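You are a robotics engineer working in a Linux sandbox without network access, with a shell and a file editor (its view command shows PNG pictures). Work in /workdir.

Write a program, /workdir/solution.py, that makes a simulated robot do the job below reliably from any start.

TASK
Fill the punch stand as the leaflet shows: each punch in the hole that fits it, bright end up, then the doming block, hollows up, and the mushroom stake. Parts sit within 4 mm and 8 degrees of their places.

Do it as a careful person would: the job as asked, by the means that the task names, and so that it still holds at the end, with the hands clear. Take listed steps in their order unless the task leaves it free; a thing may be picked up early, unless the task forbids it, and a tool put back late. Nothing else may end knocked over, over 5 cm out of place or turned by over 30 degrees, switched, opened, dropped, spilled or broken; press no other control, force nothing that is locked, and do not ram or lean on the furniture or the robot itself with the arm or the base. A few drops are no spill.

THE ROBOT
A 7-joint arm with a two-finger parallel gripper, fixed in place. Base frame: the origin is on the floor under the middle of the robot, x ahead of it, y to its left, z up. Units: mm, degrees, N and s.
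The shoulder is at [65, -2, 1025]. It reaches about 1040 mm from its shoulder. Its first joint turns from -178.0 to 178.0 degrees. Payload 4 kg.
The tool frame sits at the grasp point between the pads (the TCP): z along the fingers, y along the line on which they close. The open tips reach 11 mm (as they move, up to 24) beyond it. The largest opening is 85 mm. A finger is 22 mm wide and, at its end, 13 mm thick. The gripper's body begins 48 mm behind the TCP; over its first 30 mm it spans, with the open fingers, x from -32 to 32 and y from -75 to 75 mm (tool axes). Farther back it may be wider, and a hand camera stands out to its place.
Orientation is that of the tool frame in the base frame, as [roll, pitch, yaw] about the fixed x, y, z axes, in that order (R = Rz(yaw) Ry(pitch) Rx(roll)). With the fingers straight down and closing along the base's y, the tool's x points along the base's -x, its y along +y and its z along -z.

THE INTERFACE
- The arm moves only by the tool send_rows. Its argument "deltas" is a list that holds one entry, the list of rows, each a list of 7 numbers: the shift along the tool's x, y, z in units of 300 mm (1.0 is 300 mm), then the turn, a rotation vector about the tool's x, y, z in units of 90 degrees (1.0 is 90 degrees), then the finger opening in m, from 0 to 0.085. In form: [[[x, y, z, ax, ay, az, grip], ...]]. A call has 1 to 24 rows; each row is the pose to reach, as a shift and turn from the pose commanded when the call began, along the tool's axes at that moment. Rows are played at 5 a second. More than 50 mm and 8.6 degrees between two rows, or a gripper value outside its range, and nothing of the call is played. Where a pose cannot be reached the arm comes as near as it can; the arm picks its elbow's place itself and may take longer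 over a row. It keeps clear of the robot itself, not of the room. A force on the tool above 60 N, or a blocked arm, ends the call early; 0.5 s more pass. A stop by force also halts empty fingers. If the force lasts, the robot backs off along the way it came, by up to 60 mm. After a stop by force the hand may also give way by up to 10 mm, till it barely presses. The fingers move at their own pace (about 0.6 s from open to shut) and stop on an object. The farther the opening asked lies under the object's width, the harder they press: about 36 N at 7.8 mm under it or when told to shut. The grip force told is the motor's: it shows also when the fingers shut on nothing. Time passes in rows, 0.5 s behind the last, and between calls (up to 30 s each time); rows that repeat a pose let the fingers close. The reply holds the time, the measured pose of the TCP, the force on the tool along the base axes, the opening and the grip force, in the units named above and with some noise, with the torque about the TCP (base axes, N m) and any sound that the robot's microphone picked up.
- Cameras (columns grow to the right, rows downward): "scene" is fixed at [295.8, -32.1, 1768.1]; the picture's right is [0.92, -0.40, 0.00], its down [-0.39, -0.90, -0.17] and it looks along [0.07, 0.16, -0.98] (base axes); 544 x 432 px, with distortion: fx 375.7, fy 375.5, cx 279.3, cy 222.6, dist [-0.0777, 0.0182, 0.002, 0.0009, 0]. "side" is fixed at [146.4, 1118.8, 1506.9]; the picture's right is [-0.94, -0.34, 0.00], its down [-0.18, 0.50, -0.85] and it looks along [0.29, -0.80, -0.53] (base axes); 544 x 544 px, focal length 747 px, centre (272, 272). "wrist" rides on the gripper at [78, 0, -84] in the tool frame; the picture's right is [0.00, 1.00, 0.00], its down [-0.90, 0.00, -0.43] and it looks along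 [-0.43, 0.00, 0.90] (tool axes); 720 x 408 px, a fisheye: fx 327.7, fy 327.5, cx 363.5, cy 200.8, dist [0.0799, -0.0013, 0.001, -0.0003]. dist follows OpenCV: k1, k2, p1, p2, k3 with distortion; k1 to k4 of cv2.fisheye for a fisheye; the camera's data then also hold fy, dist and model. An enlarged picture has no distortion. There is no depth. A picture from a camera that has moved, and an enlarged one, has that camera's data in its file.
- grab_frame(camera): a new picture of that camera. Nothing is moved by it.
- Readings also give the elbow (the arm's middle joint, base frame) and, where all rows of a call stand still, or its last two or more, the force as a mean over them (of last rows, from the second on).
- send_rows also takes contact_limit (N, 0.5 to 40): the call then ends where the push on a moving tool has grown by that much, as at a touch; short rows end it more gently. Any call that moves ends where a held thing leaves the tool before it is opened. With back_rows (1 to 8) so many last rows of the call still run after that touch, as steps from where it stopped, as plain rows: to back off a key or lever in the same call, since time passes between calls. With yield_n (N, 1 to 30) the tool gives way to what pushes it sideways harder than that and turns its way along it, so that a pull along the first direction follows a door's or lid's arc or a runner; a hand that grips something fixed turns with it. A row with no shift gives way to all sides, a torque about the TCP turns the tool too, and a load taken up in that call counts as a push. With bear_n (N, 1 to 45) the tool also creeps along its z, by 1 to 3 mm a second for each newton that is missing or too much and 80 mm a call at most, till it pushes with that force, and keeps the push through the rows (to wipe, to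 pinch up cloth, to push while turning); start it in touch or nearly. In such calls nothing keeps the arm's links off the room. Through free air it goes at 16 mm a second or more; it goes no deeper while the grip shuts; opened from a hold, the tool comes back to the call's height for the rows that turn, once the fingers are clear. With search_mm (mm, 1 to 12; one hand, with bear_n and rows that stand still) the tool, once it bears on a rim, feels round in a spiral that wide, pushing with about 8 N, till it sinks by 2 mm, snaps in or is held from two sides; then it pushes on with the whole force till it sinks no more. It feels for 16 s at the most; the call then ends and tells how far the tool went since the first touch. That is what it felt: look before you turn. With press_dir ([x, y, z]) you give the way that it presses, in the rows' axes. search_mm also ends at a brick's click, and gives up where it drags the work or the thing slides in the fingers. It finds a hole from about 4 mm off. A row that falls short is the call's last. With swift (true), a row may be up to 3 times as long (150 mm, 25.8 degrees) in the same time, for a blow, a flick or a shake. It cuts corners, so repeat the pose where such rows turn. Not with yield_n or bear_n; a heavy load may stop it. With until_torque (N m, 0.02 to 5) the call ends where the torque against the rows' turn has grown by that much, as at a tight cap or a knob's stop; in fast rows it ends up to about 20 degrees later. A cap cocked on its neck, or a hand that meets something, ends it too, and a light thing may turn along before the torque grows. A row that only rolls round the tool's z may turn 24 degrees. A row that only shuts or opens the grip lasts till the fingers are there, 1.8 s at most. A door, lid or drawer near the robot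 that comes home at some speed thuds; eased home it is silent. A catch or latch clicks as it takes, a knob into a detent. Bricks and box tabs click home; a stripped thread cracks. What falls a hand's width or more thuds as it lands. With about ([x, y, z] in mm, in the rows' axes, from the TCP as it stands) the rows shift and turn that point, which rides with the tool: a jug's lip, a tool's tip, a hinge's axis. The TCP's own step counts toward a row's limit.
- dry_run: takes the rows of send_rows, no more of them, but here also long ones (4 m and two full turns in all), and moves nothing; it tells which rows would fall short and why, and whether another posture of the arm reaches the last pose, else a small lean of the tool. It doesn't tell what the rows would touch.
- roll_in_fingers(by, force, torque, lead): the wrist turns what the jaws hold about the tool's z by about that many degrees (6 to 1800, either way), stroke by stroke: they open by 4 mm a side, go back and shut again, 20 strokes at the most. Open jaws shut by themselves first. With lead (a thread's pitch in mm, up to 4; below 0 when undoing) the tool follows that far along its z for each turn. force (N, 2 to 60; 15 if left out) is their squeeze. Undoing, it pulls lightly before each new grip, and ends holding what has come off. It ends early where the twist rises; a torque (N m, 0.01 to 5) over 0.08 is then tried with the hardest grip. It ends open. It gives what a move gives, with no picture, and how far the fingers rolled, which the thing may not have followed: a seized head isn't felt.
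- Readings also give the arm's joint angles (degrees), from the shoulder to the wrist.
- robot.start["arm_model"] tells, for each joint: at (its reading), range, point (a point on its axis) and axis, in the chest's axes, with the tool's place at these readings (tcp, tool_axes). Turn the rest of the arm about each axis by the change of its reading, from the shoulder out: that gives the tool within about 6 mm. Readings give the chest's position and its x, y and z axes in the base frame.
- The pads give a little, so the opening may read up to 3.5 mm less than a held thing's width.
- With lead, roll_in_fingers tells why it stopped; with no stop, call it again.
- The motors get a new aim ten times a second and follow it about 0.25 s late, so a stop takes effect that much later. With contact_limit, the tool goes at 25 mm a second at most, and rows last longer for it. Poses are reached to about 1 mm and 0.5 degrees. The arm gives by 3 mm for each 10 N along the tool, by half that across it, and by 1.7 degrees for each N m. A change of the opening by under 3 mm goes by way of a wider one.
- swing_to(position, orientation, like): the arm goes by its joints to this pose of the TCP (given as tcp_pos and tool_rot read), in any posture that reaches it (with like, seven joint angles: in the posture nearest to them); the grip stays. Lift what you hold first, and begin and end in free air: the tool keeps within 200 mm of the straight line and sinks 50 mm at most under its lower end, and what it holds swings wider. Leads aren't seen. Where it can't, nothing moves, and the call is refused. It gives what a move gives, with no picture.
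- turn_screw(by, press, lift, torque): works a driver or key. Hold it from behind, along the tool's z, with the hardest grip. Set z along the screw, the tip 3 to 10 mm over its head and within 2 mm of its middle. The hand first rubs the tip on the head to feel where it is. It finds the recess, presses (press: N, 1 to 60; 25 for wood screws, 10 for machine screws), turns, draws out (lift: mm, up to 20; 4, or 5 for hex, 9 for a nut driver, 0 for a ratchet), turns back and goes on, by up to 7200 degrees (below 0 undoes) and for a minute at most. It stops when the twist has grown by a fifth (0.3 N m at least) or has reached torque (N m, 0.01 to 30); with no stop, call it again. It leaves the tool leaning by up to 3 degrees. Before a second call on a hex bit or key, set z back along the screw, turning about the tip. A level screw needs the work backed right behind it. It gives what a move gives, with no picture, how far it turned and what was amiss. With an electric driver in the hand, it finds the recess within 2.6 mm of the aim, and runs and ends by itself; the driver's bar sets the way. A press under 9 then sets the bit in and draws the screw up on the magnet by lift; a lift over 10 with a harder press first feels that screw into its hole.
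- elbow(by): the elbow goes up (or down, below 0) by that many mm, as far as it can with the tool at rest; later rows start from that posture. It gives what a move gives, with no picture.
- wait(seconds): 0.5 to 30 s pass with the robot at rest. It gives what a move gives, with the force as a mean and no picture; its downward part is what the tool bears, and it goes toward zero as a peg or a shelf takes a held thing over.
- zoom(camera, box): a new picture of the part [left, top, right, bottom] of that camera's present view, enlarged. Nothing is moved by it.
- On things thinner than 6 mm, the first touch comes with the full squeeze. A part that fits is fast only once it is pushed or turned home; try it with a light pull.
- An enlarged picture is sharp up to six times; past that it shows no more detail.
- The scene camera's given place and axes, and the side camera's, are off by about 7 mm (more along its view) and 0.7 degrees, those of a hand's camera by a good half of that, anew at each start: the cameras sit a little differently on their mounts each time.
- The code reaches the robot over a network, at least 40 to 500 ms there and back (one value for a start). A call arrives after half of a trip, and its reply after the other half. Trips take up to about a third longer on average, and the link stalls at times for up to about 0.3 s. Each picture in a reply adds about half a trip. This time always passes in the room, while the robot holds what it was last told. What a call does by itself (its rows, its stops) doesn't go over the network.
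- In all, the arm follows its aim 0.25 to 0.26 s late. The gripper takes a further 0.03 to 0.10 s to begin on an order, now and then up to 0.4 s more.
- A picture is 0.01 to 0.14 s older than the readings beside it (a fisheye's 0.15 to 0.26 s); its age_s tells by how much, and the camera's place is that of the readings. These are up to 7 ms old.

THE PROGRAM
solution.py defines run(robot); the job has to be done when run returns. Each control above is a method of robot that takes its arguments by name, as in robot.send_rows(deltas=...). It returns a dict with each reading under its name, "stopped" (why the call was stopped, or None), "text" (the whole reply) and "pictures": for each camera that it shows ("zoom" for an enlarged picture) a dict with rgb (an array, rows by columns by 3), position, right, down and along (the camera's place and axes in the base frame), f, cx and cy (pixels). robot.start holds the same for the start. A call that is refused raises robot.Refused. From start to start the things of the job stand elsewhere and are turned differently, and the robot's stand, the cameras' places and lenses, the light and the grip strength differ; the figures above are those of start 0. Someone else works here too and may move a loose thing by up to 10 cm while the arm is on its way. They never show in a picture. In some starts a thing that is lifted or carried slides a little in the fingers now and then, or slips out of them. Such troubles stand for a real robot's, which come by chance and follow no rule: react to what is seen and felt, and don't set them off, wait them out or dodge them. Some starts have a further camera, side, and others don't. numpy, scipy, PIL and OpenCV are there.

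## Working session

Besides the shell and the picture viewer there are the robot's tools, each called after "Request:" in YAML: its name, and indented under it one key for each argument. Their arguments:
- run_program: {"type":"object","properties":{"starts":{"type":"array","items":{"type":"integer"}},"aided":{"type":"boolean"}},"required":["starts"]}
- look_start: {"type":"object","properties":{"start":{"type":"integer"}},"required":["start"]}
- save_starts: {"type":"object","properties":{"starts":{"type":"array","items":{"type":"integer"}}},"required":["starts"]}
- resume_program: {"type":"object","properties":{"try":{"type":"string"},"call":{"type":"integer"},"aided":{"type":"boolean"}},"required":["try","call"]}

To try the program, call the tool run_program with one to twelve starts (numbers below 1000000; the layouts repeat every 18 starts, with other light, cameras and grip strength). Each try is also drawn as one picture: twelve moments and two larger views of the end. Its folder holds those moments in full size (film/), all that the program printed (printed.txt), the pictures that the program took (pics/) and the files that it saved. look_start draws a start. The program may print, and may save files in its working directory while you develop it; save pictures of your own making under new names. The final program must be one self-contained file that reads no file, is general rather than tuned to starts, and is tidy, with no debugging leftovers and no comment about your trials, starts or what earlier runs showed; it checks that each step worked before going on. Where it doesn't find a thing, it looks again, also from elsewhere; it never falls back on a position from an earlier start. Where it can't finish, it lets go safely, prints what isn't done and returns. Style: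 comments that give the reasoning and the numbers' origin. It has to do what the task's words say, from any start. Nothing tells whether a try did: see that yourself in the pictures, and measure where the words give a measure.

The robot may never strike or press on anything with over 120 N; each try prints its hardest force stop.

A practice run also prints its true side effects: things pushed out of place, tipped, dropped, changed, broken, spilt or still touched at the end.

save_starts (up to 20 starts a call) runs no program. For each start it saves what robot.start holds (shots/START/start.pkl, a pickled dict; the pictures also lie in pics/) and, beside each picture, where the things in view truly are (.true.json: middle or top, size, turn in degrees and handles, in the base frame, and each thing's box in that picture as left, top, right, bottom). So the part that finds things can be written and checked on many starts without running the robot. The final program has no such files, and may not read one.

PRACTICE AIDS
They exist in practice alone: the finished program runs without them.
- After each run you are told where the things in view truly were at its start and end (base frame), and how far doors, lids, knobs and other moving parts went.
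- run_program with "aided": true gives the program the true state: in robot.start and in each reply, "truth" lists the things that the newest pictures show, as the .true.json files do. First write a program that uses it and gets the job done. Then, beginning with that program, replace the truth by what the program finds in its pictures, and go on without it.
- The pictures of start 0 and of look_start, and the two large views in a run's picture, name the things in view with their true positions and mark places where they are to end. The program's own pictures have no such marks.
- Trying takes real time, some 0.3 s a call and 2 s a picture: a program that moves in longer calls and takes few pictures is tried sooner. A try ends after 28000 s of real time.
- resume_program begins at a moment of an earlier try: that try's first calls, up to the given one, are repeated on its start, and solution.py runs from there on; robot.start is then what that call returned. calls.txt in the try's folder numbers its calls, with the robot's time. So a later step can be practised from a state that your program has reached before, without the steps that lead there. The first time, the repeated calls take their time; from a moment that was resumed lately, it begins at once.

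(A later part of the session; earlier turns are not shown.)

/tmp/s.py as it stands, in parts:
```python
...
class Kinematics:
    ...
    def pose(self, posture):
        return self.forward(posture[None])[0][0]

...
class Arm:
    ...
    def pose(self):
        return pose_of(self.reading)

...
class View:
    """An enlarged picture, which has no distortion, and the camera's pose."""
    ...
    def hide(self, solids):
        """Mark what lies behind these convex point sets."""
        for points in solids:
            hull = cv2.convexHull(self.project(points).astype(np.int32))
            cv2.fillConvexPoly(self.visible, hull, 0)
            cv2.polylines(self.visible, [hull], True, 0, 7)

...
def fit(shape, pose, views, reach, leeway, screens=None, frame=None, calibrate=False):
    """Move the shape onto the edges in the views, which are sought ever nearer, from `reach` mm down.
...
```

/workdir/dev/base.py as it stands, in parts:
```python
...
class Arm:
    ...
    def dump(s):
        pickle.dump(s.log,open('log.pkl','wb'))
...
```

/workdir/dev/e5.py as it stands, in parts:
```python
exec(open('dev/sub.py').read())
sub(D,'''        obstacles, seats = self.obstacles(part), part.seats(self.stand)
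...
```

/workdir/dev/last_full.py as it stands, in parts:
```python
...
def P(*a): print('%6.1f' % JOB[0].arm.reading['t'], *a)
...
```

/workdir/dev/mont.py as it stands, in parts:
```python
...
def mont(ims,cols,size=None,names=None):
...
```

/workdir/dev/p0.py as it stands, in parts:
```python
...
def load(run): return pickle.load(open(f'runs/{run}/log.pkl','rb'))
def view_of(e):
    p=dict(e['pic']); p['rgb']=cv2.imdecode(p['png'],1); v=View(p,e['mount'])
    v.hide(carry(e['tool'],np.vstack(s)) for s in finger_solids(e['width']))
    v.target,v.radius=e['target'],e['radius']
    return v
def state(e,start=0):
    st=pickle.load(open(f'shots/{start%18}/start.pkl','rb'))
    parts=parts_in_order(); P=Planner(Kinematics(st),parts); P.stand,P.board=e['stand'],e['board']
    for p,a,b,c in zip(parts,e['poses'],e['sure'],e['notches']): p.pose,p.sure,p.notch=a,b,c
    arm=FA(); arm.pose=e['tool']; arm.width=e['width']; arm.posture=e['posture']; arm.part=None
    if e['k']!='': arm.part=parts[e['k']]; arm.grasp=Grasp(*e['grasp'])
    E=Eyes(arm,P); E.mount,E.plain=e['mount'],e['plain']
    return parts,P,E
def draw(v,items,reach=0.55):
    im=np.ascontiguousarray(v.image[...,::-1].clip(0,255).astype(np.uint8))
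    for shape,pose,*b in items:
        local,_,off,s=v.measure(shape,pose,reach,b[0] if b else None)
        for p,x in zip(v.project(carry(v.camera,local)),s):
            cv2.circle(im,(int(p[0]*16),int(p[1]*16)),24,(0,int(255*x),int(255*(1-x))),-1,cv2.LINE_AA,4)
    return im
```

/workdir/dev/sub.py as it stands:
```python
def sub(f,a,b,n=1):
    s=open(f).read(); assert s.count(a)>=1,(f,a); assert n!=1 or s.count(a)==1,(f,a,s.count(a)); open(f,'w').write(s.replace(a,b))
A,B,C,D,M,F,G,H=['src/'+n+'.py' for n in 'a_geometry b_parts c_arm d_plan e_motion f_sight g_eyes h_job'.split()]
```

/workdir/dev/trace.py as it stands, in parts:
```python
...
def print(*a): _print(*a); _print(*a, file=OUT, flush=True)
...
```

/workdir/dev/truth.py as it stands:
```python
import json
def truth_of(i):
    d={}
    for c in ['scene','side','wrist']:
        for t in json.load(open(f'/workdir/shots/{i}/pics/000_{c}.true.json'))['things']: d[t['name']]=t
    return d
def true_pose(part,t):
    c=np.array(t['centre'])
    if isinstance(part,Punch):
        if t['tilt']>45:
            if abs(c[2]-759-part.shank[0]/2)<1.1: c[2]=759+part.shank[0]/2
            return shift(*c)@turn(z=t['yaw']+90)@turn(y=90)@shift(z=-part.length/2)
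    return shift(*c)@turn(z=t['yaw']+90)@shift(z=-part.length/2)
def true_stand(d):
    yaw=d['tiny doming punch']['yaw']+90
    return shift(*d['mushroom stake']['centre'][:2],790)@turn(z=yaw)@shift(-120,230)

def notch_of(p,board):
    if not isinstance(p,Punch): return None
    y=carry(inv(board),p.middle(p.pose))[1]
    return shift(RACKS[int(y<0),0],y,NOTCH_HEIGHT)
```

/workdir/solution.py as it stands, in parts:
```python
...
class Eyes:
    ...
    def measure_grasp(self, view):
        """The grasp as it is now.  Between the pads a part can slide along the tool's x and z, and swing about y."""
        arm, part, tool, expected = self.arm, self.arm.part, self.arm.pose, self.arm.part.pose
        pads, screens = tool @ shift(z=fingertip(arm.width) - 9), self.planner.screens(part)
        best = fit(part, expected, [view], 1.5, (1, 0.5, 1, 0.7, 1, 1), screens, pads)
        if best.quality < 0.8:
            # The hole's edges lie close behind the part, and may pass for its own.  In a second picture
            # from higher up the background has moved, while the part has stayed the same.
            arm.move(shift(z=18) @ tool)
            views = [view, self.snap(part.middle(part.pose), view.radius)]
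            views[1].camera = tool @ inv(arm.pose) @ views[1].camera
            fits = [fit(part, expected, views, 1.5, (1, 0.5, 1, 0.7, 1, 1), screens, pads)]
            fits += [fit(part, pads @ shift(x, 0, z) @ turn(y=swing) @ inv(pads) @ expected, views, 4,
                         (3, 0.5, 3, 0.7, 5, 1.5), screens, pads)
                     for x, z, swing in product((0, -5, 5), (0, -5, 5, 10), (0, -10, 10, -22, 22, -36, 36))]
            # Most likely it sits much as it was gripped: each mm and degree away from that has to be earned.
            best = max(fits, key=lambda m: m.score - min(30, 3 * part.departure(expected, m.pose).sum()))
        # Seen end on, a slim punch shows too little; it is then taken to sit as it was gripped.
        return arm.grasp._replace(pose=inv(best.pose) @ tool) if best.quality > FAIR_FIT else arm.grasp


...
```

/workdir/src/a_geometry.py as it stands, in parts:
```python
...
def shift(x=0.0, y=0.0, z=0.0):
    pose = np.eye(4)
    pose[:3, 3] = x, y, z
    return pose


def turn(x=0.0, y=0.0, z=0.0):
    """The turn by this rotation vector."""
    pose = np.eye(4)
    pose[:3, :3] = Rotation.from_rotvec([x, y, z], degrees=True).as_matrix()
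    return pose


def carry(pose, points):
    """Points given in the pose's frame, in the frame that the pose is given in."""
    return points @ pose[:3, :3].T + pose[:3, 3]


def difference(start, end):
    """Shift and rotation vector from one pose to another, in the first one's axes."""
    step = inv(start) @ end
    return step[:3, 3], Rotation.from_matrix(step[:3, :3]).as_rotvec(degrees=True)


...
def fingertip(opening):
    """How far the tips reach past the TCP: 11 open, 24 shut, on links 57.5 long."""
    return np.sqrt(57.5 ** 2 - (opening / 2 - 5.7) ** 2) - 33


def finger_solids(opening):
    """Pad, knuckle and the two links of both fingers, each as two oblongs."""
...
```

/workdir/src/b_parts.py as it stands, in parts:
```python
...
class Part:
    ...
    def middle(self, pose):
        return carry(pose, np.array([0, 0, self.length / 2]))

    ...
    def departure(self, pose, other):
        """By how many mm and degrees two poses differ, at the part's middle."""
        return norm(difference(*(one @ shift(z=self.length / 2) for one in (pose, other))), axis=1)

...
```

View /tmp/m.png

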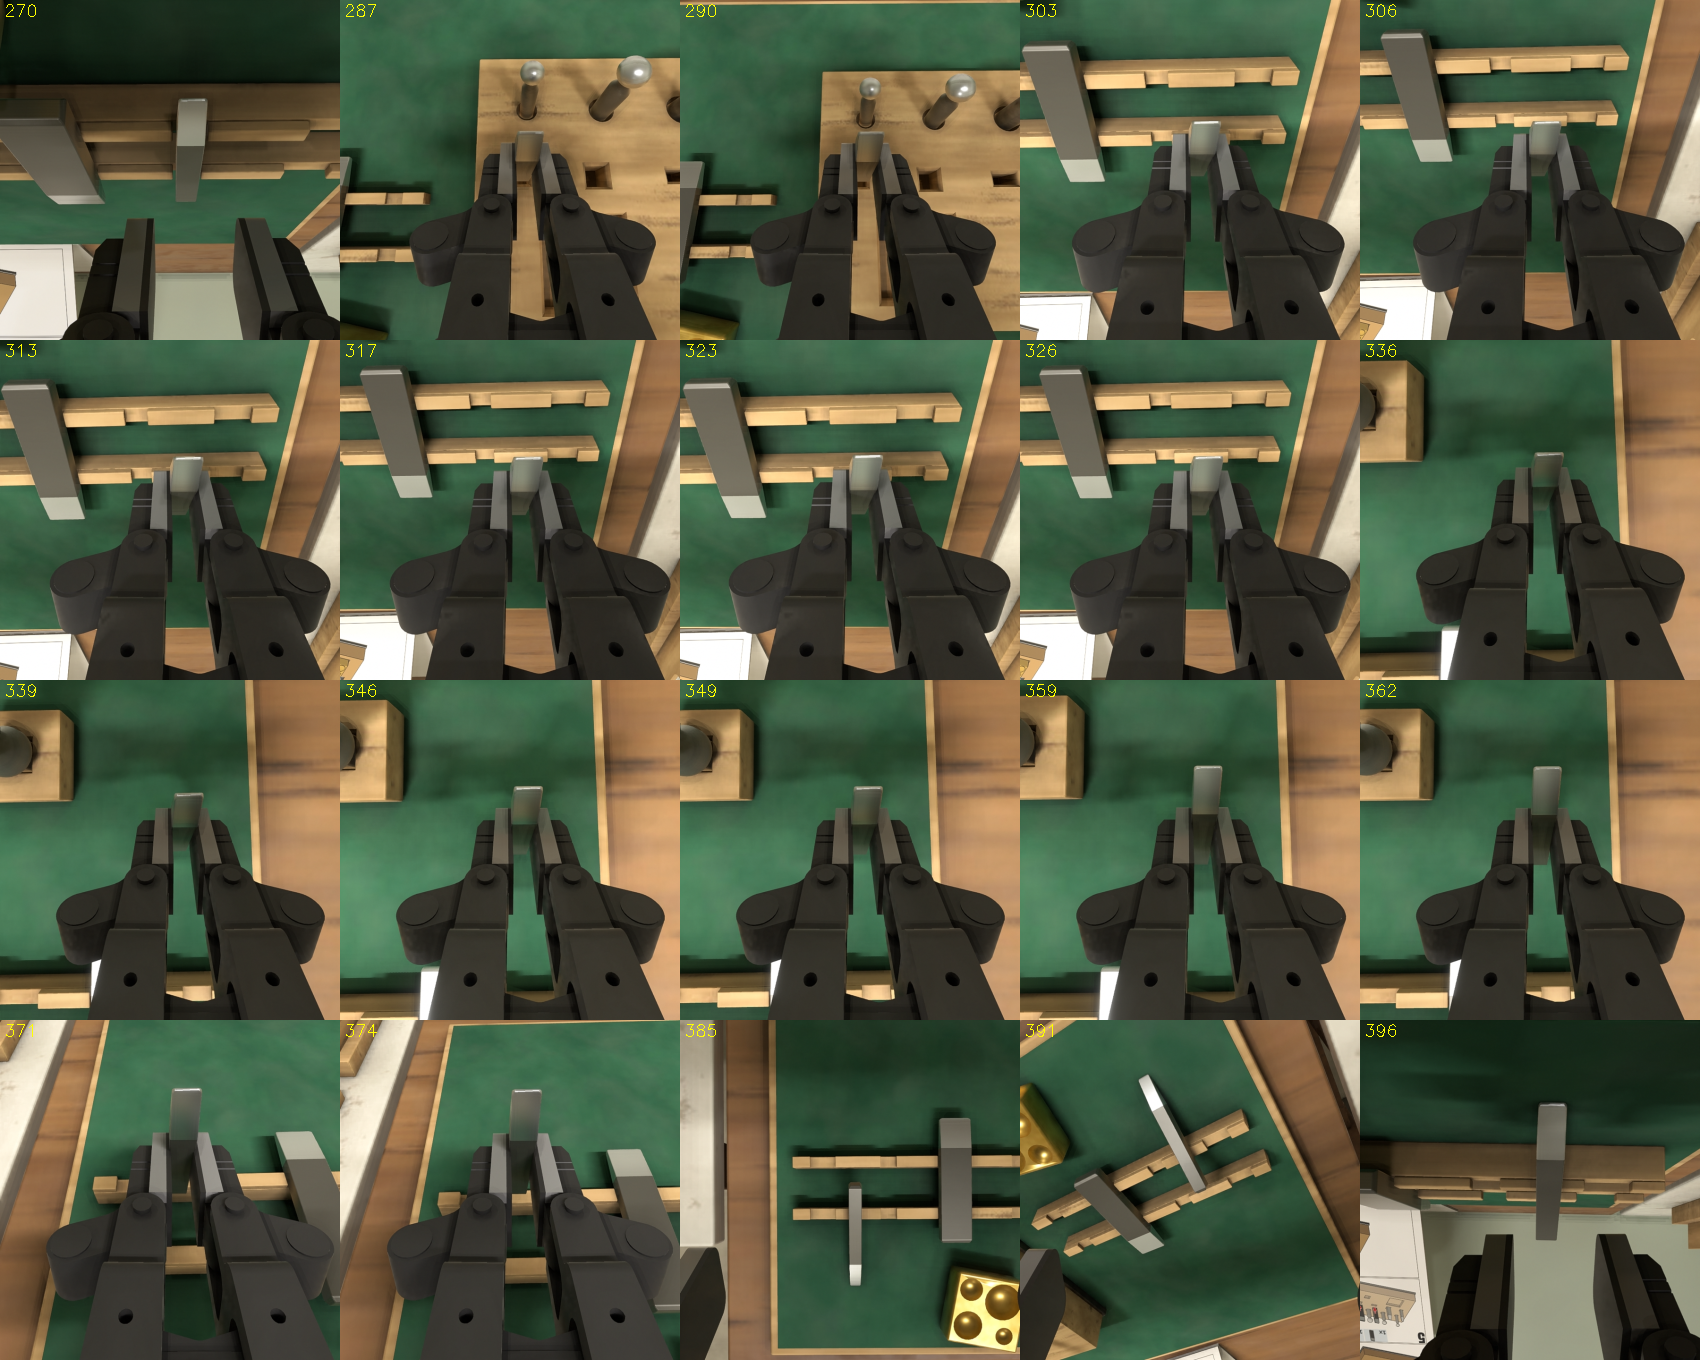

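```bash
cd /workdir && cat runs/033_start840007/pics/287_zoom.json; cat > dev/n1.py <<'EOF'
exec(open('dev/p0.py').read())
L=load('034_start840007'); e=L[37]; parts,P,E=state(e,1); p=parts[4]
def V(k):
    j=json.load(open(f'runs/033_start840007/pics/{k}_zoom.json')); j['rgb']=cv2.imread(f'runs/033_start840007/pics/{k}_zoom.png')[...,::-1]
    v=View(j,e['mount']); tool=v.told@inv(inv(e['tool'])@view_of(e).told)
    v.hide(carry(tool,np.vstack(s)) for s in finger_solids(9.1)); return v,tool
v0,t0=V(270); g=min(p.grasps,key=lambda g:norm(difference(p.pose@g.pose@shift(z=-60),t0),axis=1).sum()); print(g.family,g.cost,difference(p.pose@g.pose@shift(z=-60),t0))
for a,b in ((287,290),(303,306),(313,317),(336,339)):
    (v,tool),(w,tool2)=V(a),V(b); w.camera=tool@inv(tool2)@w.camera; expected=tool@inv(g.pose); views=[v,w]
    pads,screens=tool@shift(z=fingertip(9.1)-9),P.screens(p)
    best=fit(p,expected,[v],1.5,(1,.5,1,.7,1,1),screens,pads); print(a,'first',round(best.quality,2),round(best.score),best.count)
    fits=[fit(p,expected,views,1.5,(1,.5,1,.7,1,1),screens,pads)]
    fits+=[fit(p,pads@shift(x,0,z)@turn(y=s)@inv(pads)@expected,views,4,(3,.5,3,.7,5,1.5),screens,pads) for x,z,s in product((0,-5,5),(0,-5,5,10),(0,-10,10,-22,22,-36,36))]
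    key=lambda m:m.score-min(30,3*p.departure(expected,m.pose).sum())
    top=sorted(fits,key=key)[::-1][:3]
    for m in [fits[0]]+top: print('  ',round(m.score),round(key(m)),round(m.quality,2),m.count,*difference(g.pose,inv(m.pose)@tool))
    if a==287: cv2.imwrite('/tmp/m.png',mont([draw(u,[(p,m.pose,screens)])[100:420,120:440] for m in (fits[0],top[0]) for u in views],4))
EOF
export OMP_NUM_THREADS=1 OPENBLAS_NUM_THREADS=1; python3 dev/n1.py
```

```text
{"position": [507.4, 292.3, 970.2], "right": [-0.0046, -1.0, -0.0009], "down": [-0.9444, 0.0046, -0.3288], "along": [0.3288, -0.0006, -0.9444], "f": 554.2, "cx": 361.1, "cy": 258.2, "age_s": 0.24}(0, 45, False, False) 0.4523864639853885 (array([-0.6,  3.4, -0.1]), array([ 2.8,  0. , -2.7]))
287 first 0.73 12 22
   24 21 0.88 46 [-0.4 -0.4 -0.2] [-0.1  0.1 -0.4]
   44 38 0.93 80 [-0.7 -1.   0.2] [ 0.2 -0.   0.8]
   59 29 0.62 215 [-8.9 -1.2 10.7] [ 0.7 37.1  1. ]
   45 25 0.87 89 [ 2.  -1.2 -4.2] [0.3 0.7 1.4]
303 first 0.77 13 22
   28 25 0.93 48 [-0.3 -0.5 -0.2] [-0.1 -0.1 -0.4]
   29 25 0.93 50 [-0.2 -0.5 -0.3] [-0.  -0.1 -0.6]
   28 25 0.93 48 [-0.3 -0.5 -0.2] [-0.1 -0.1 -0.4]
   46 16 0.56 219 [-8.9 -1.3  7.6] [ 0.2 42.2  1.3]
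313 first 0.85 14 25
   26 23 0.9 46 [-0.4 -0.4 -0.1] [-0.1  0.1 -0.5]
   38 29 0.95 64 [ 0.6 -0.6 -1.9] [-0.   0.5 -0.7]
   31 27 0.94 52 [-0.4 -0.5 -0.2] [-0.1  0.2 -0.7]
   55 25 0.78 126 [ 5.3 -1.1  9.9] [ 0.4 18.   1.4]
336 first 0.76 12 24
   26 23 0.87 52 [-0.2 -0.6  0. ] [-0.2  0.3 -0.6]
   36 30 0.9 66 [-1.  -0.5  0.2] [-0.1  0.8 -0.9]
   37 28 0.9 68 [-1.6 -0.5  1.2] [ 0.   0.6 -0.9]
   37 27 0.91 68 [ 0.2 -0.7 -1.8] [-0.   1.2 -1. ]
```

```bash
cd /workdir && cat > dev/n2.py <<'EOF'
# all hypotheses of the two-view in-hand measurement on logged cases, with their true errors
exec(open('dev/p0.py').read())
runs=sorted(d.split('/')[1] for d in glob.glob('runs/*/log.pkl') if d.split('/')[1]>='010')[int(sys.argv[1])::2]
out=[]
for run in runs:
    try: L=load(run)
    except Exception: continue
    for n in range(len(L)-1):
        e=L[n]
        if e['k']=='' or L[n+1]['tag']!='measure_grasp' or 'target' not in L[n+1] or not e['truth']: continue
        try: parts,P,E=state(e,0)
        except Exception as x: print(run,x); break
        p=parts[e['k']]; t=[t for t in e['truth'] if t['name']==p.name]
        if not t: continue
        tool,expected=e['tool'],p.pose; v,w=view_of(e),view_of(L[n+1]); w.camera=tool@inv(L[n+1]['tool'])@w.camera; views=[v,w]
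        pads,screens=tool@shift(z=fingertip(e['width'])-9),P.screens(p)
        fits=[fit(p,expected,views,1.5,(1,.5,1,.7,1,1),screens,pads)]
        fits+=[fit(p,pads@shift(x,0,z)@turn(y=s)@inv(pads)@expected,views,4,(3,.5,3,.7,5,1.5),screens,pads) for x,z,s in product((0,-5,5),(0,-5,5,10),(0,-10,10,-22,22,-36,36))]
        def err(pose): return norm(p.middle(pose)-t[0]['centre']),abs(np.degrees(np.arccos(np.clip(pose[2,2],-1,1)))-t[0]['tilt'])
        out.append((run,n,p.name,e['grasp'][3],err(expected),np.array([(m.score,m.quality,m.count,*p.departure(expected,m.pose),*err(m.pose)) for m in fits])))
    pickle.dump(out,open(f'/tmp/n2_{sys.argv[1]}.pkl','wb')); print(run,len(out),flush=True)
EOF
export OMP_NUM_THREADS=1 OPENBLAS_NUM_THREADS=1; (python3 dev/n2.py 0 > /tmp/a.txt 2>&1 &); timeout 560 python3 dev/n2.py 1 > /tmp/b.txt 2>&1; tail -n 2 /tmp/a.txt /tmp/b.txt
```

```text
==> /tmp/a.txt <==
032_start8 61
034_start840007 63

==> /tmp/b.txt <==
032_start16 61
032_start9 64
```

```bash
cd /workdir && cat > /tmp/t.py <<'EOF'
import pickle,numpy as np
np.set_printoptions(precision=2,suppress=True,linewidth=170)
C=sum([pickle.load(open(f'/tmp/n2_{i}.pkl','rb')) for i in (0,1)],[])
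def choose(F,base,cap,per,far):
    s,q=F[:,0],F[:,1]; W=s/np.where(abs(q-.4)<1e-3,1e-3,q-.4); key=W*(q-base)-np.minimum(cap,per*(F[:,3]+F[:,4]))
    return F[key.argmax()]
for base,cap,per in ((.4,30,3),(.5,30,3),(.55,20,2),(.6,20,2),(.6,30,3),(.65,15,2),(.7,15,2)):
    E=[]
    for run,n,name,fam,e0,F in C:
        b=choose(F,base,cap,per,0); E.append(b[5:7] if b[1]>.58 else e0)
    E=np.array(E); bad=(E[:,0]>3)|(E[:,1]>4)
    print(base,cap,per,E.mean(0),bad.sum(),[(C[i][0],C[i][1],E[i].round(1).tolist()) for i in np.flatnonzero(bad)])
print()
for run,n,name,fam,e0,F in C:
    b=choose(F,.4,30,3,0); far=F[(F[:,5]>5)|(F[:,6]>8)]
    if e0[0]>3 or e0[1]>4: print('SHIFTED',run,n,name,fam,np.array(e0),b)
    elif len(far):
        r=choose(far,.4,30,3,0); m=b[0]-min(30,3*(b[3]+b[4]))-r[0]+min(30,3*(r[3]+r[4]))
        if m<15: print('close',run,n,name,fam,round(m),b[:3],r[:5])
EOF
python3 /tmp/t.py
```

```text
0.4 30 3 [1.61 1.52] 11 [('027_start7', 86, [10.0, 1.6]), ('027_start7', 102, [5.3, 38.3]), ('027_start7', 128, [4.6, 0.6]), ('011_start54', 51, [4.2, 3.5]), ('025_start14', 106, [8.1, 15.1]), ('025_start14', 108, [11.7, 18.7]), ('025_start9', 115, [4.7, 4.8]), ('025_start9', 117, [4.3, 3.8]), ('032_start12', 53, [6.4, 34.5]), ('032_start12', 55, [13.7, 6.6]), ('032_start12', 57, [13.2, 7.1])]
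0.5 30 3 [1.54 1.08] 9 [('011_start49', 94, [16.4, 27.5]), ('027_start7', 128, [4.6, 0.6]), ('011_start54', 51, [4.2, 3.5]), ('025_start14', 106, [8.1, 15.1]), ('025_start14', 108, [11.7, 18.7]), ('025_start9', 115, [4.7, 4.8]), ('028_start11', 42, [3.1, 1.2]), ('032_start12', 55, [8.2, 1.1]), ('032_start12', 57, [13.2, 7.1])]
0.55 20 2 [1.71 1.09] 10 [('011_start49', 94, [16.4, 27.5]), ('011_start61', 57, [15.5, 0.6]), ('027_start7', 86, [10.0, 1.6]), ('027_start7', 128, [4.5, 0.0]), ('011_start54', 51, [4.2, 3.5]), ('025_start14', 106, [8.1, 15.1]), ('025_start14', 108, [11.7, 18.7]), ('025_start9', 115, [4.7, 4.8]), ('032_start12', 55, [8.2, 1.1]), ('032_start12', 57, [13.2, 7.1])]
0.6 20 2 [1.79 1.27] 10 [('011_start49', 94, [16.4, 27.5]), ('011_start61', 57, [15.5, 0.6]), ('027_start7', 86, [10.0, 1.6]), ('027_start7', 128, [4.5, 0.0]), ('011_start54', 51, [14.7, 25.5]), ('025_start14', 106, [8.1, 15.1]), ('025_start14', 108, [11.7, 18.7]), ('025_start9', 115, [4.7, 4.8]), ('032_start12', 55, [8.2, 1.1]), ('032_start12', 57, [13.2, 7.1])]
0.6 30 3 [1.62 1.25] 9 [('011_start49', 94, [16.4, 27.5]), ('027_start7', 128, [4.6, 0.6]), ('011_start54', 51, [14.7, 25.5]), ('025_start14', 106, [8.1, 15.1]), ('025_start14', 108, [11.7, 18.7]), ('025_start9', 115, [4.7, 4.8]), ('028_start11', 42, [3.1, 1.2]), ('032_start12', 55, [8.2, 1.1]), ('032_start12', 57, [13.2, 7.1])]
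0.65 15 2 [1.71 1.1 ] 9 [('011_start49', 94, [16.4, 27.5]), ('011_start61', 57, [15.5, 0.6]), ('027_start7', 86, [10.0, 1.6]), ('027_start7', 128, [4.5, 0.0]), ('011_start54', 51, [14.7, 25.5]), ('025_start14', 106, [8.1, 15.1]), ('025_start9', 115, [4.7, 4.8]), ('032_start12', 55, [8.2, 1.1]), ('032_start12', 57, [13.2, 7.1])]
0.7 15 2 [1.7  1.09] 9 [('011_start49', 94, [16.4, 27.5]), ('011_start61', 57, [15.5, 0.6]), ('027_start7', 86, [10.0, 1.6]), ('027_start7', 128, [4.5, 0.0]), ('011_start54', 51, [14.7, 25.5]), ('025_start14', 106, [8.1, 15.1]), ('025_start9', 115, [4.7, 4.8]), ('032_start12', 55, [8.2, 1.1]), ('032_start12', 57, [13.2, 7.1])]

close 011_start49 94 broad planisher (0, 24, True, False) 4 [ 56.13   0.6  139.  ] [ 71.51   0.63 158.     5.99   7.29]
close 011_start61 40 wide liner (0, 40, False, False) 10 [25.16  0.91 48.  ] [40.83  0.88 73.    8.56 12.13]
close 011_start61 57 broad planisher (0, 35, False, False) 3 [13.   0.6 66. ] [34.34  0.87 73.   14.75  0.21]
close 012_start57 43 wide liner (0, 26, False, False) 15 [21.99  0.87 44.  ] [24.67  0.86 50.    6.67  0.82]
SHIFTED 012_start57 62 doming block (180, 0, True) [4.95 0.1 ] [205.83   0.9  409.     4.8    0.5    0.98   0.44]
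close 012_start67 32 narrow liner (0, 35, False, False) 13 [ 2.22  0.34 20.  ] [ 2.07  0.35 21.    4.54  0.67]
close 012_start72 29 narrow liner (0, 35, False, False) 15 [ 8.2  0.6 24. ] [ 7.73  0.55 22.    5.65  0.13]
close 016_start251103 49 wide liner (0, 28, False, False) 10 [20.22  0.93 37.  ] [18.41  0.8  45.    4.83  0.98]
close 023_start13 22 mushroom stake (15, 90, False, 'spare') 15 [0. 0. 0.] [0. 0. 0. 5. 0.]
close 024_start13 40 mushroom stake (345, 75, True, 'spare') 15 [0. 0. 0.] [0. 0. 0. 5. 0.]
SHIFTED 025_start1 87 mushroom stake (0, 0, False) [2.94 4.93] [127.06   0.95 232.     3.58   5.07   0.74   0.05]
SHIFTED 026_start14 16 broad planisher (0, 120, False, 28, 'spare') [1.37 6.  ] [198.09   0.93 232.     2.24   6.65   1.23   0.63]
SHIFTED 027_start7 22 medium doming punch (0, 90, False, 26) [3.48 4.87] [100.99   0.86 218.     3.42   4.44   0.51   0.43]
close 027_start7 67 broad planisher (0, 35, False, False) 13 [ 8.81  0.52 71.  ] [11.5   0.55 74.    4.78  1.11]
close 027_start7 71 broad planisher (0, 40, False, False) 2 [25.73  0.76 71.  ] [ 51.05   0.64 165.     4.17  21.54]
close 027_start7 86 broad planisher (0, 35, False, False) 0 [34.54  0.88 71.  ] [34.54  0.88 71.   10.12  2.06]
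close 027_start7 102 slim planisher (0, 35, False, False) 0 [ 64.43   0.7  160.  ] [ 64.43   0.7  160.     5.14  38.61]
close 027_start7 128 mushroom stake (300, 75, True, 'spare') 2 [ 62.72   0.8  155.  ] [ 63.99   0.81 156.     4.71   1.39]
close 028_start10 62 narrow liner (0, 40, False, False) 15 [ 9.6   0.63 23.  ] [ 9.15  0.64 25.    6.25  0.31]
close 028_start10 85 slim planisher (0, 40, False, False) 12 [26.51  0.95 48.  ] [27.17  0.96 48.    4.17  0.61]
close 028_start12 65 narrow liner (0, 40, False, False) 5 [11.04  0.67 22.  ] [ 35.06   0.56 180.     5.03  40.46]
close 028_start12 76 wide liner (0, 35, False, False) 9 [11.66  0.71 37.  ] [ 26.59   0.5  197.     4.03  43.06]
close 028_start12 101 broad planisher (0, 35, False, False) 14 [11.15  0.57 66.  ] [11.07  0.57 65.    5.02  0.52]
close 028_start3 38 narrow liner (0, 31, False, False) 14 [11.98  0.75 26.  ] [13.79  0.8  34.    5.72  0.15]
close 028_start8 75 slim planisher (270, 24, False, False) 9 [34.17  0.91 63.  ] [35.09  0.9  66.    5.47  4.24]
SHIFTED 028_start8 173 mushroom stake (270, 0, False) [11.66  2.71] [149.63   0.95 271.    11.96   2.44   0.86   0.43]
SHIFTED 032_start0 90 mushroom stake (0, 90, False, 'spare') [4.2  0.29] [ 94.74   0.81 230.     3.51   0.59   1.33   0.03]
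SHIFTED 032_start8 32 medium doming punch (0, 90, False, 30) [4.53 2.66] [115.46   0.91 227.     4.72   2.25   0.74   0.42]
close 011_start54 28 narrow liner (0, 35, False, False) 15 [ 6.97  0.51 21.  ] [ 4.87  0.44 21.    5.1   0.3 ]
close 011_start54 36 wide liner (0, 24, True, False) 8 [ 67.55   0.71 123.  ] [ 87.65   0.75 148.     8.67   6.02]
close 011_start62 32 narrow liner (0, 45, False, False) 12 [13.89  0.79 23.  ] [ 32.02   0.56 154.     5.39  39.63]
SHIFTED 011_start62 60 doming block (270, 15, True) [4.51 0.73] [214.67   0.9  426.     3.95   1.17   0.67   0.03]
SHIFTED 012_start71 16 tiny doming punch (0, 72, False, False) [12.03  0.76] [ 83.34   0.96 149.    11.     1.21   1.76   0.39]
SHIFTED 012_start71 60 broad planisher (0, 24, True, False) [3.2  0.79] [143.9    0.87 168.     3.88   0.58   1.2    0.32]
close 012_start77 28 narrow liner (0, 35, False, False) 14 [ 3.96  0.44 23.  ] [ 2.78  0.41 24.    5.    0.21]
close 016_start473333 35 narrow liner (0, 35, False, False) 14 [ 5.29  0.51 25.  ] [ 2.02  0.4  25.    4.61  0.54]
close 016_start473333 43 wide liner (0, 31, False, False) 10 [13.06  0.72 39.  ] [31.04  0.76 60.   10.73 14.49]
SHIFTED 022_start828319 21 doming block (180, 30, True) [5.69 0.8 ] [211.67   0.93 403.     5.3    1.01   0.41   0.02]
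close 023_start3 23 mushroom stake (0, 45, False) 10 [ 46.64   0.84 105.  ] [ 45.98   0.85 102.     6.48   1.01]
close 024_start3 63 mushroom stake (0, 45, True) 9 [18.73  0.79 48.  ] [30.66  0.88 64.    6.48  0.92]
SHIFTED 025_start14 99 mushroom stake (0, 80, False) [3.58 3.95] [110.29   0.82 261.     2.98   4.11   0.85   0.08]
SHIFTED 025_start14 104 mushroom stake (345, 80, False) [11.33 18.17] [104.83   0.88 218.    12.16  19.07   1.98   0.08]
SHIFTED 025_start14 106 mushroom stake (345, 80, False) [10.68 16.12] [109.23   0.95 199.    18.83  32.73   8.15  15.09]
SHIFTED 025_start14 108 mushroom stake (345, 80, False) [12.41 18.91] [ 99.07   0.89 203.     4.49   0.36  11.7   18.67]
SHIFTED 025_start14 117 mushroom stake (0, 30, False) [21.14 35.76] [139.42   0.94 258.    21.98  35.83   1.57   0.03]
close 025_start5 37 narrow liner (270, 90, False, 20) 11 [ 91.97   0.84 158.  ] [ 89.33   0.83 162.     5.53   2.06]
close 025_start5 42 narrow liner (270, 35, False, False) 9 [13.31  0.77 24.  ] [12.48  0.7  21.    4.19  0.51]
SHIFTED 025_start9 115 mushroom stake (0, 45, True) [25.93 45.86] [ 77.63   0.66 294.    29.26  41.19   4.68   4.81]
SHIFTED 025_start9 117 mushroom stake (0, 45, True) [4.38 4.84] [125.71   0.83 295.     0.31   1.18   4.34   3.85]
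close 027_start14 70 narrow liner (0, 35, False, False) 13 [10.94  0.66 22.  ] [ 8.96  0.62 24.    5.16  0.2 ]
SHIFTED 027_start14 98 mushroom stake (0, 45, False) [23.5  38.89] [104.76   0.88 220.    23.95  38.28   0.91   0.65]
SHIFTED 028_start0 460 mushroom stake (0, 30, True) [3.25 7.97] [165.41   0.96 296.     2.66   8.67   0.65   0.7 ]
SHIFTED 028_start11 42 narrow liner (270, 90, False, 34) [3.39 5.17] [109.91   0.91 164.     3.04   5.4    0.96   0.22]
SHIFTED 028_start4 73 broad planisher (0, 24, True, False) [4.7  1.91] [171.31   0.92 184.     4.7    1.45   1.08   0.58]
close 032_start12 53 narrow liner (0, 40, False, False) 0 [ 41.04   0.61 160.  ] [ 41.04   0.61 160.     8.16  35.99]
SHIFTED 032_start12 55 narrow liner (0, 40, False, False) [ 8.37 37.13] [23.19  0.66 84.   13.12 30.55 13.72  6.58]
SHIFTED 032_start12 57 narrow liner (0, 40, False, False) [13.16  7.08] [ 6.63  0.47 85.    0.28  0.33 13.41  7.4 ]
close 032_start12 62 narrow liner (0, 40, False, False) 6 [ 7.65  0.53 20.  ] [ 30.57   0.51 214.    12.1   36.16]
close 032_start16 34 narrow liner (0, 35, False, False) 13 [ 4.79  0.45 22.  ] [ 4.35  0.47 24.    4.84  0.6 ]
close 032_start16 45 wide liner (0, 31, False, False) 8 [14.3   0.76 39.  ] [19.42  0.88 40.    4.58  0.48]
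close 032_start9 73 wide liner (0, 31, False, False) 11 [15.56  0.78 40.  ] [21.09  0.92 40.    5.41  0.37]
SHIFTED 032_start9 183 big doming punch (0, 90, False, -10, 'spare') [10.14 12.72] [159.04   0.92 308.    10.47  13.9    0.62   0.28]
```

```bash
cd /workdir && cat > /tmp/t.py <<'EOF'
import pickle,numpy as np
np.set_printoptions(precision=2,suppress=True,linewidth=170)
C=sum([pickle.load(open(f'/tmp/n2_{i}.pkl','rb')) for i in (0,1)],[])
def choose(F,base,cap,per,far):
    s,q=F[:,0],F[:,1]; W=s/np.where(abs(q-.4)<1e-3,1e-3,q-.4); key=W*(q-base)-np.minimum(cap,per*(F[:,3]+F[:,4]))
    return F[key.argmax()],key.max()
for base,cap,per in ((.4,30,3),(.4,45,3),(.4,60,3),(.4,60,4),(.4,80,3),(.45,45,3)):
    E=[];M=[]
    for run,n,name,fam,e0,F in C:
        b,k=choose(F,base,cap,per,0); E.append(b[5:7] if b[1]>.58 else e0)
        ok=(F[:,5]<4)&(F[:,6]<5); far=(F[:,5]>6)|(F[:,6]>10)
        if ok.any() and far.any(): M.append((round(choose(F[ok],base,cap,per,0)[1]-choose(F[far],base,cap,per,0)[1]),name[:5],int(e0[1])))
    E=np.array(E); bad=(E[:,0]>3)|(E[:,1]>4)
    print(base,cap,per,E.mean(0),bad.sum(),[(C[i][0],C[i][1],E[i].round(1).tolist()) for i in np.flatnonzero(bad)]); print('    margins',sorted(M)[:14]); print('    swung',[m for m in M if m[2]>9])
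EOF
python3 /tmp/t.py
```

```text
0.4 30 3 [1.61 1.52] 11 [('027_start7', 86, [10.0, 1.6]), ('027_start7', 102, [5.3, 38.3]), ('027_start7', 128, [4.6, 0.6]), ('011_start54', 51, [4.2, 3.5]), ('025_start14', 106, [8.1, 15.1]), ('025_start14', 108, [11.7, 18.7]), ('025_start9', 115, [4.7, 4.8]), ('025_start9', 117, [4.3, 3.8]), ('032_start12', 53, [6.4, 34.5]), ('032_start12', 55, [13.7, 6.6]), ('032_start12', 57, [13.2, 7.1])]
    margins [(-13, 'narro', 37), (-10, 'slim ', 0), (-8, 'broad', 0), (-6, 'mushr', 18), (-5, 'narro', 0), (-2, 'mushr', 16), (0, 'broad', 0), (2, 'broad', 0), (3, 'broad', 0), (4, 'broad', 0), (5, 'narro', 0), (6, 'narro', 0), (8, 'wide ', 0), (9, 'mushr', 1)]
    swung [(28, 'mushr', 18), (-2, 'mushr', 16), (-6, 'mushr', 18), (51, 'mushr', 35), (11, 'mushr', 38), (-13, 'narro', 37), (81, 'big d', 12)]
0.4 45 3 [1.58 1.42] 9 [('027_start7', 128, [4.6, 0.6]), ('011_start54', 51, [4.2, 3.5]), ('025_start14', 106, [6.8, 10.5]), ('025_start14', 108, [11.7, 18.7]), ('025_start9', 115, [4.7, 4.8]), ('025_start9', 117, [4.3, 3.8]), ('027_start14', 98, [22.3, 35.2]), ('032_start12', 55, [8.4, 37.1]), ('032_start12', 57, [13.2, 7.1])]
    margins [(-21, 'mushr', 18), (-20, 'narro', 37), (-3, 'mushr', 16), (-1, 'mushr', 38), (5, 'slim ', 0), (7, 'broad', 0), (7, 'broad', 0), (9, 'mushr', 1), (10, 'mushr', 0), (10, 'narro', 0), (11, 'narro', 0), (12, 'broad', 0), (12, 'mushr', 4), (13, 'broad', 0)]
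    swung [(28, 'mushr', 18), (-3, 'mushr', 16), (-21, 'mushr', 18), (51, 'mushr', 35), (-1, 'mushr', 38), (-20, 'narro', 37), (81, 'big d', 12)]
0.4 60 3 [1.58 1.42] 9 [('027_start7', 128, [4.6, 0.6]), ('011_start54', 51, [4.2, 3.5]), ('025_start14', 106, [6.8, 10.5]), ('025_start14', 108, [11.7, 18.7]), ('025_start9', 115, [4.7, 4.8]), ('025_start9', 117, [4.3, 3.8]), ('027_start14', 98, [22.3, 35.2]), ('032_start12', 55, [8.4, 37.1]), ('032_start12', 57, [13.2, 7.1])]
    margins [(-36, 'mushr', 18), (-35, 'narro', 37), (-18, 'mushr', 16), (-16, 'mushr', 38), (7, 'broad', 0), (9, 'mushr', 1), (10, 'mushr', 0), (11, 'narro', 0), (12, 'broad', 0), (12, 'mushr', 4), (13, 'broad', 0), (13, 'narro', 0), (14, 'narro', 0), (14, 'narro', 0)]
    swung [(28, 'mushr', 18), (-18, 'mushr', 16), (-36, 'mushr', 18), (51, 'mushr', 35), (-16, 'mushr', 38), (-35, 'narro', 37), (79, 'big d', 12)]
0.4 60 4 [1.58 1.4 ] 10 [('027_start7', 128, [4.6, 0.6]), ('011_start54', 51, [4.2, 3.5]), ('025_start14', 106, [6.8, 10.5]), ('025_start14', 108, [11.7, 18.7]), ('025_start9', 115, [4.7, 4.8]), ('025_start9', 117, [4.3, 3.8]), ('027_start14', 98, [22.3, 35.2]), ('028_start11', 42, [3.1, 1.2]), ('032_start12', 55, [8.4, 37.1]), ('032_start12', 57, [13.2, 7.1])]
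    margins [(-31, 'mushr', 18), (-31, 'narro', 37), (-7, 'mushr', 16), (-7, 'mushr', 38), (6, 'mushr', 4), (14, 'narro', 0), (15, 'broad', 0), (16, 'mushr', 0), (16, 'mushr', 1), (17, 'narro', 0), (17, 'tiny ', 0), (18, 'broad', 0), (18, 'narro', 0), (18, 'slim ', 2)]
    swung [(28, 'mushr', 18), (-7, 'mushr', 16), (-31, 'mushr', 18), (51, 'mushr', 35), (-7, 'mushr', 38), (-31, 'narro', 37), (81, 'big d', 12)]
0.4 80 3 [1.58 1.42] 9 [('027_start7', 128, [4.6, 0.6]), ('011_start54', 51, [4.2, 3.5]), ('025_start14', 106, [6.8, 10.5]), ('025_start14', 108, [11.7, 18.7]), ('025_start9', 115, [4.7, 4.8]), ('025_start9', 117, [4.3, 3.8]), ('027_start14', 98, [22.3, 35.2]), ('032_start12', 55, [8.4, 37.1]), ('032_start12', 57, [13.2, 7.1])]
    margins [(-56, 'mushr', 18), (-55, 'narro', 37), (-36, 'mushr', 38), (-22, 'mushr', 16), (7, 'broad', 0), (9, 'mushr', 1), (10, 'mushr', 0), (11, 'narro', 0), (12, 'broad', 0), (12, 'mushr', 4), (13, 'broad', 0), (13, 'narro', 0), (14, 'narro', 0), (14, 'narro', 0)]
    swung [(28, 'mushr', 18), (-22, 'mushr', 16), (-56, 'mushr', 18), (51, 'mushr', 35), (-36, 'mushr', 38), (-55, 'narro', 37), (66, 'big d', 12)]
0.45 45 3 [1.58 1.42] 9 [('027_start7', 128, [4.6, 0.6]), ('011_start54', 51, [4.2, 3.5]), ('025_start14', 106, [6.8, 10.5]), ('025_start14', 108, [11.7, 18.7]), ('025_start9', 115, [4.7, 4.8]), ('025_start9', 117, [4.3, 3.8]), ('027_start14', 98, [22.3, 35.2]), ('032_start12', 55, [8.4, 37.1]), ('032_start12', 57, [13.2, 7.1])]
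    margins [(-21, 'mushr', 18), (-16, 'narro', 37), (-9, 'narro', 0), (-2, 'mushr', 16), (-2, 'mushr', 38), (1, 'narro', 0), (4, 'broad', 0), (4, 'narro', 0), (7, 'broad', 0), (9, 'narro', 0), (10, 'mushr', 0), (10, 'mushr', 1), (11, 'narro', 0), (13, 'broad', 0)]
    swung [(28, 'mushr', 18), (-2, 'mushr', 16), (-21, 'mushr', 18), (52, 'mushr', 35), (-2, 'mushr', 38), (-16, 'narro', 37), (80, 'big d', 12)]
```

```bash
cd /workdir && python3 - <<'EOF'
exec(open('dev/sub.py').read())
sub(G,'''            best = max(fits, key=lambda m: m.score - min(30, 3 * part.departure(expected, m.pose).sum()))
''','''            # More is asked of a flat punch, as the pads' edges can pass for its long sides.
            doubt = 50 if isinstance(part, FlatPunch) else 30
            best = max(fits, key=lambda m: m.score - min(doubt, 3 * part.departure(expected, m.pose).sum()))
''')
EOF
cat src/*.py > solution.py && cp solution.py bak/final_e.py && cp -r src bak/src_g && awk 'length>120' solution.py; python3 -c "import solution"; rm -rf __pycache__; md5sum solution.py; python3 -c "print([x%18 for x in range(840012,840024)])"
```

```text
af25f7d0c42eaf7da519a46a1778c166  solution.py
[6, 7, 8, 9, 10, 11, 12, 13, 14, 15, 16, 17]
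```

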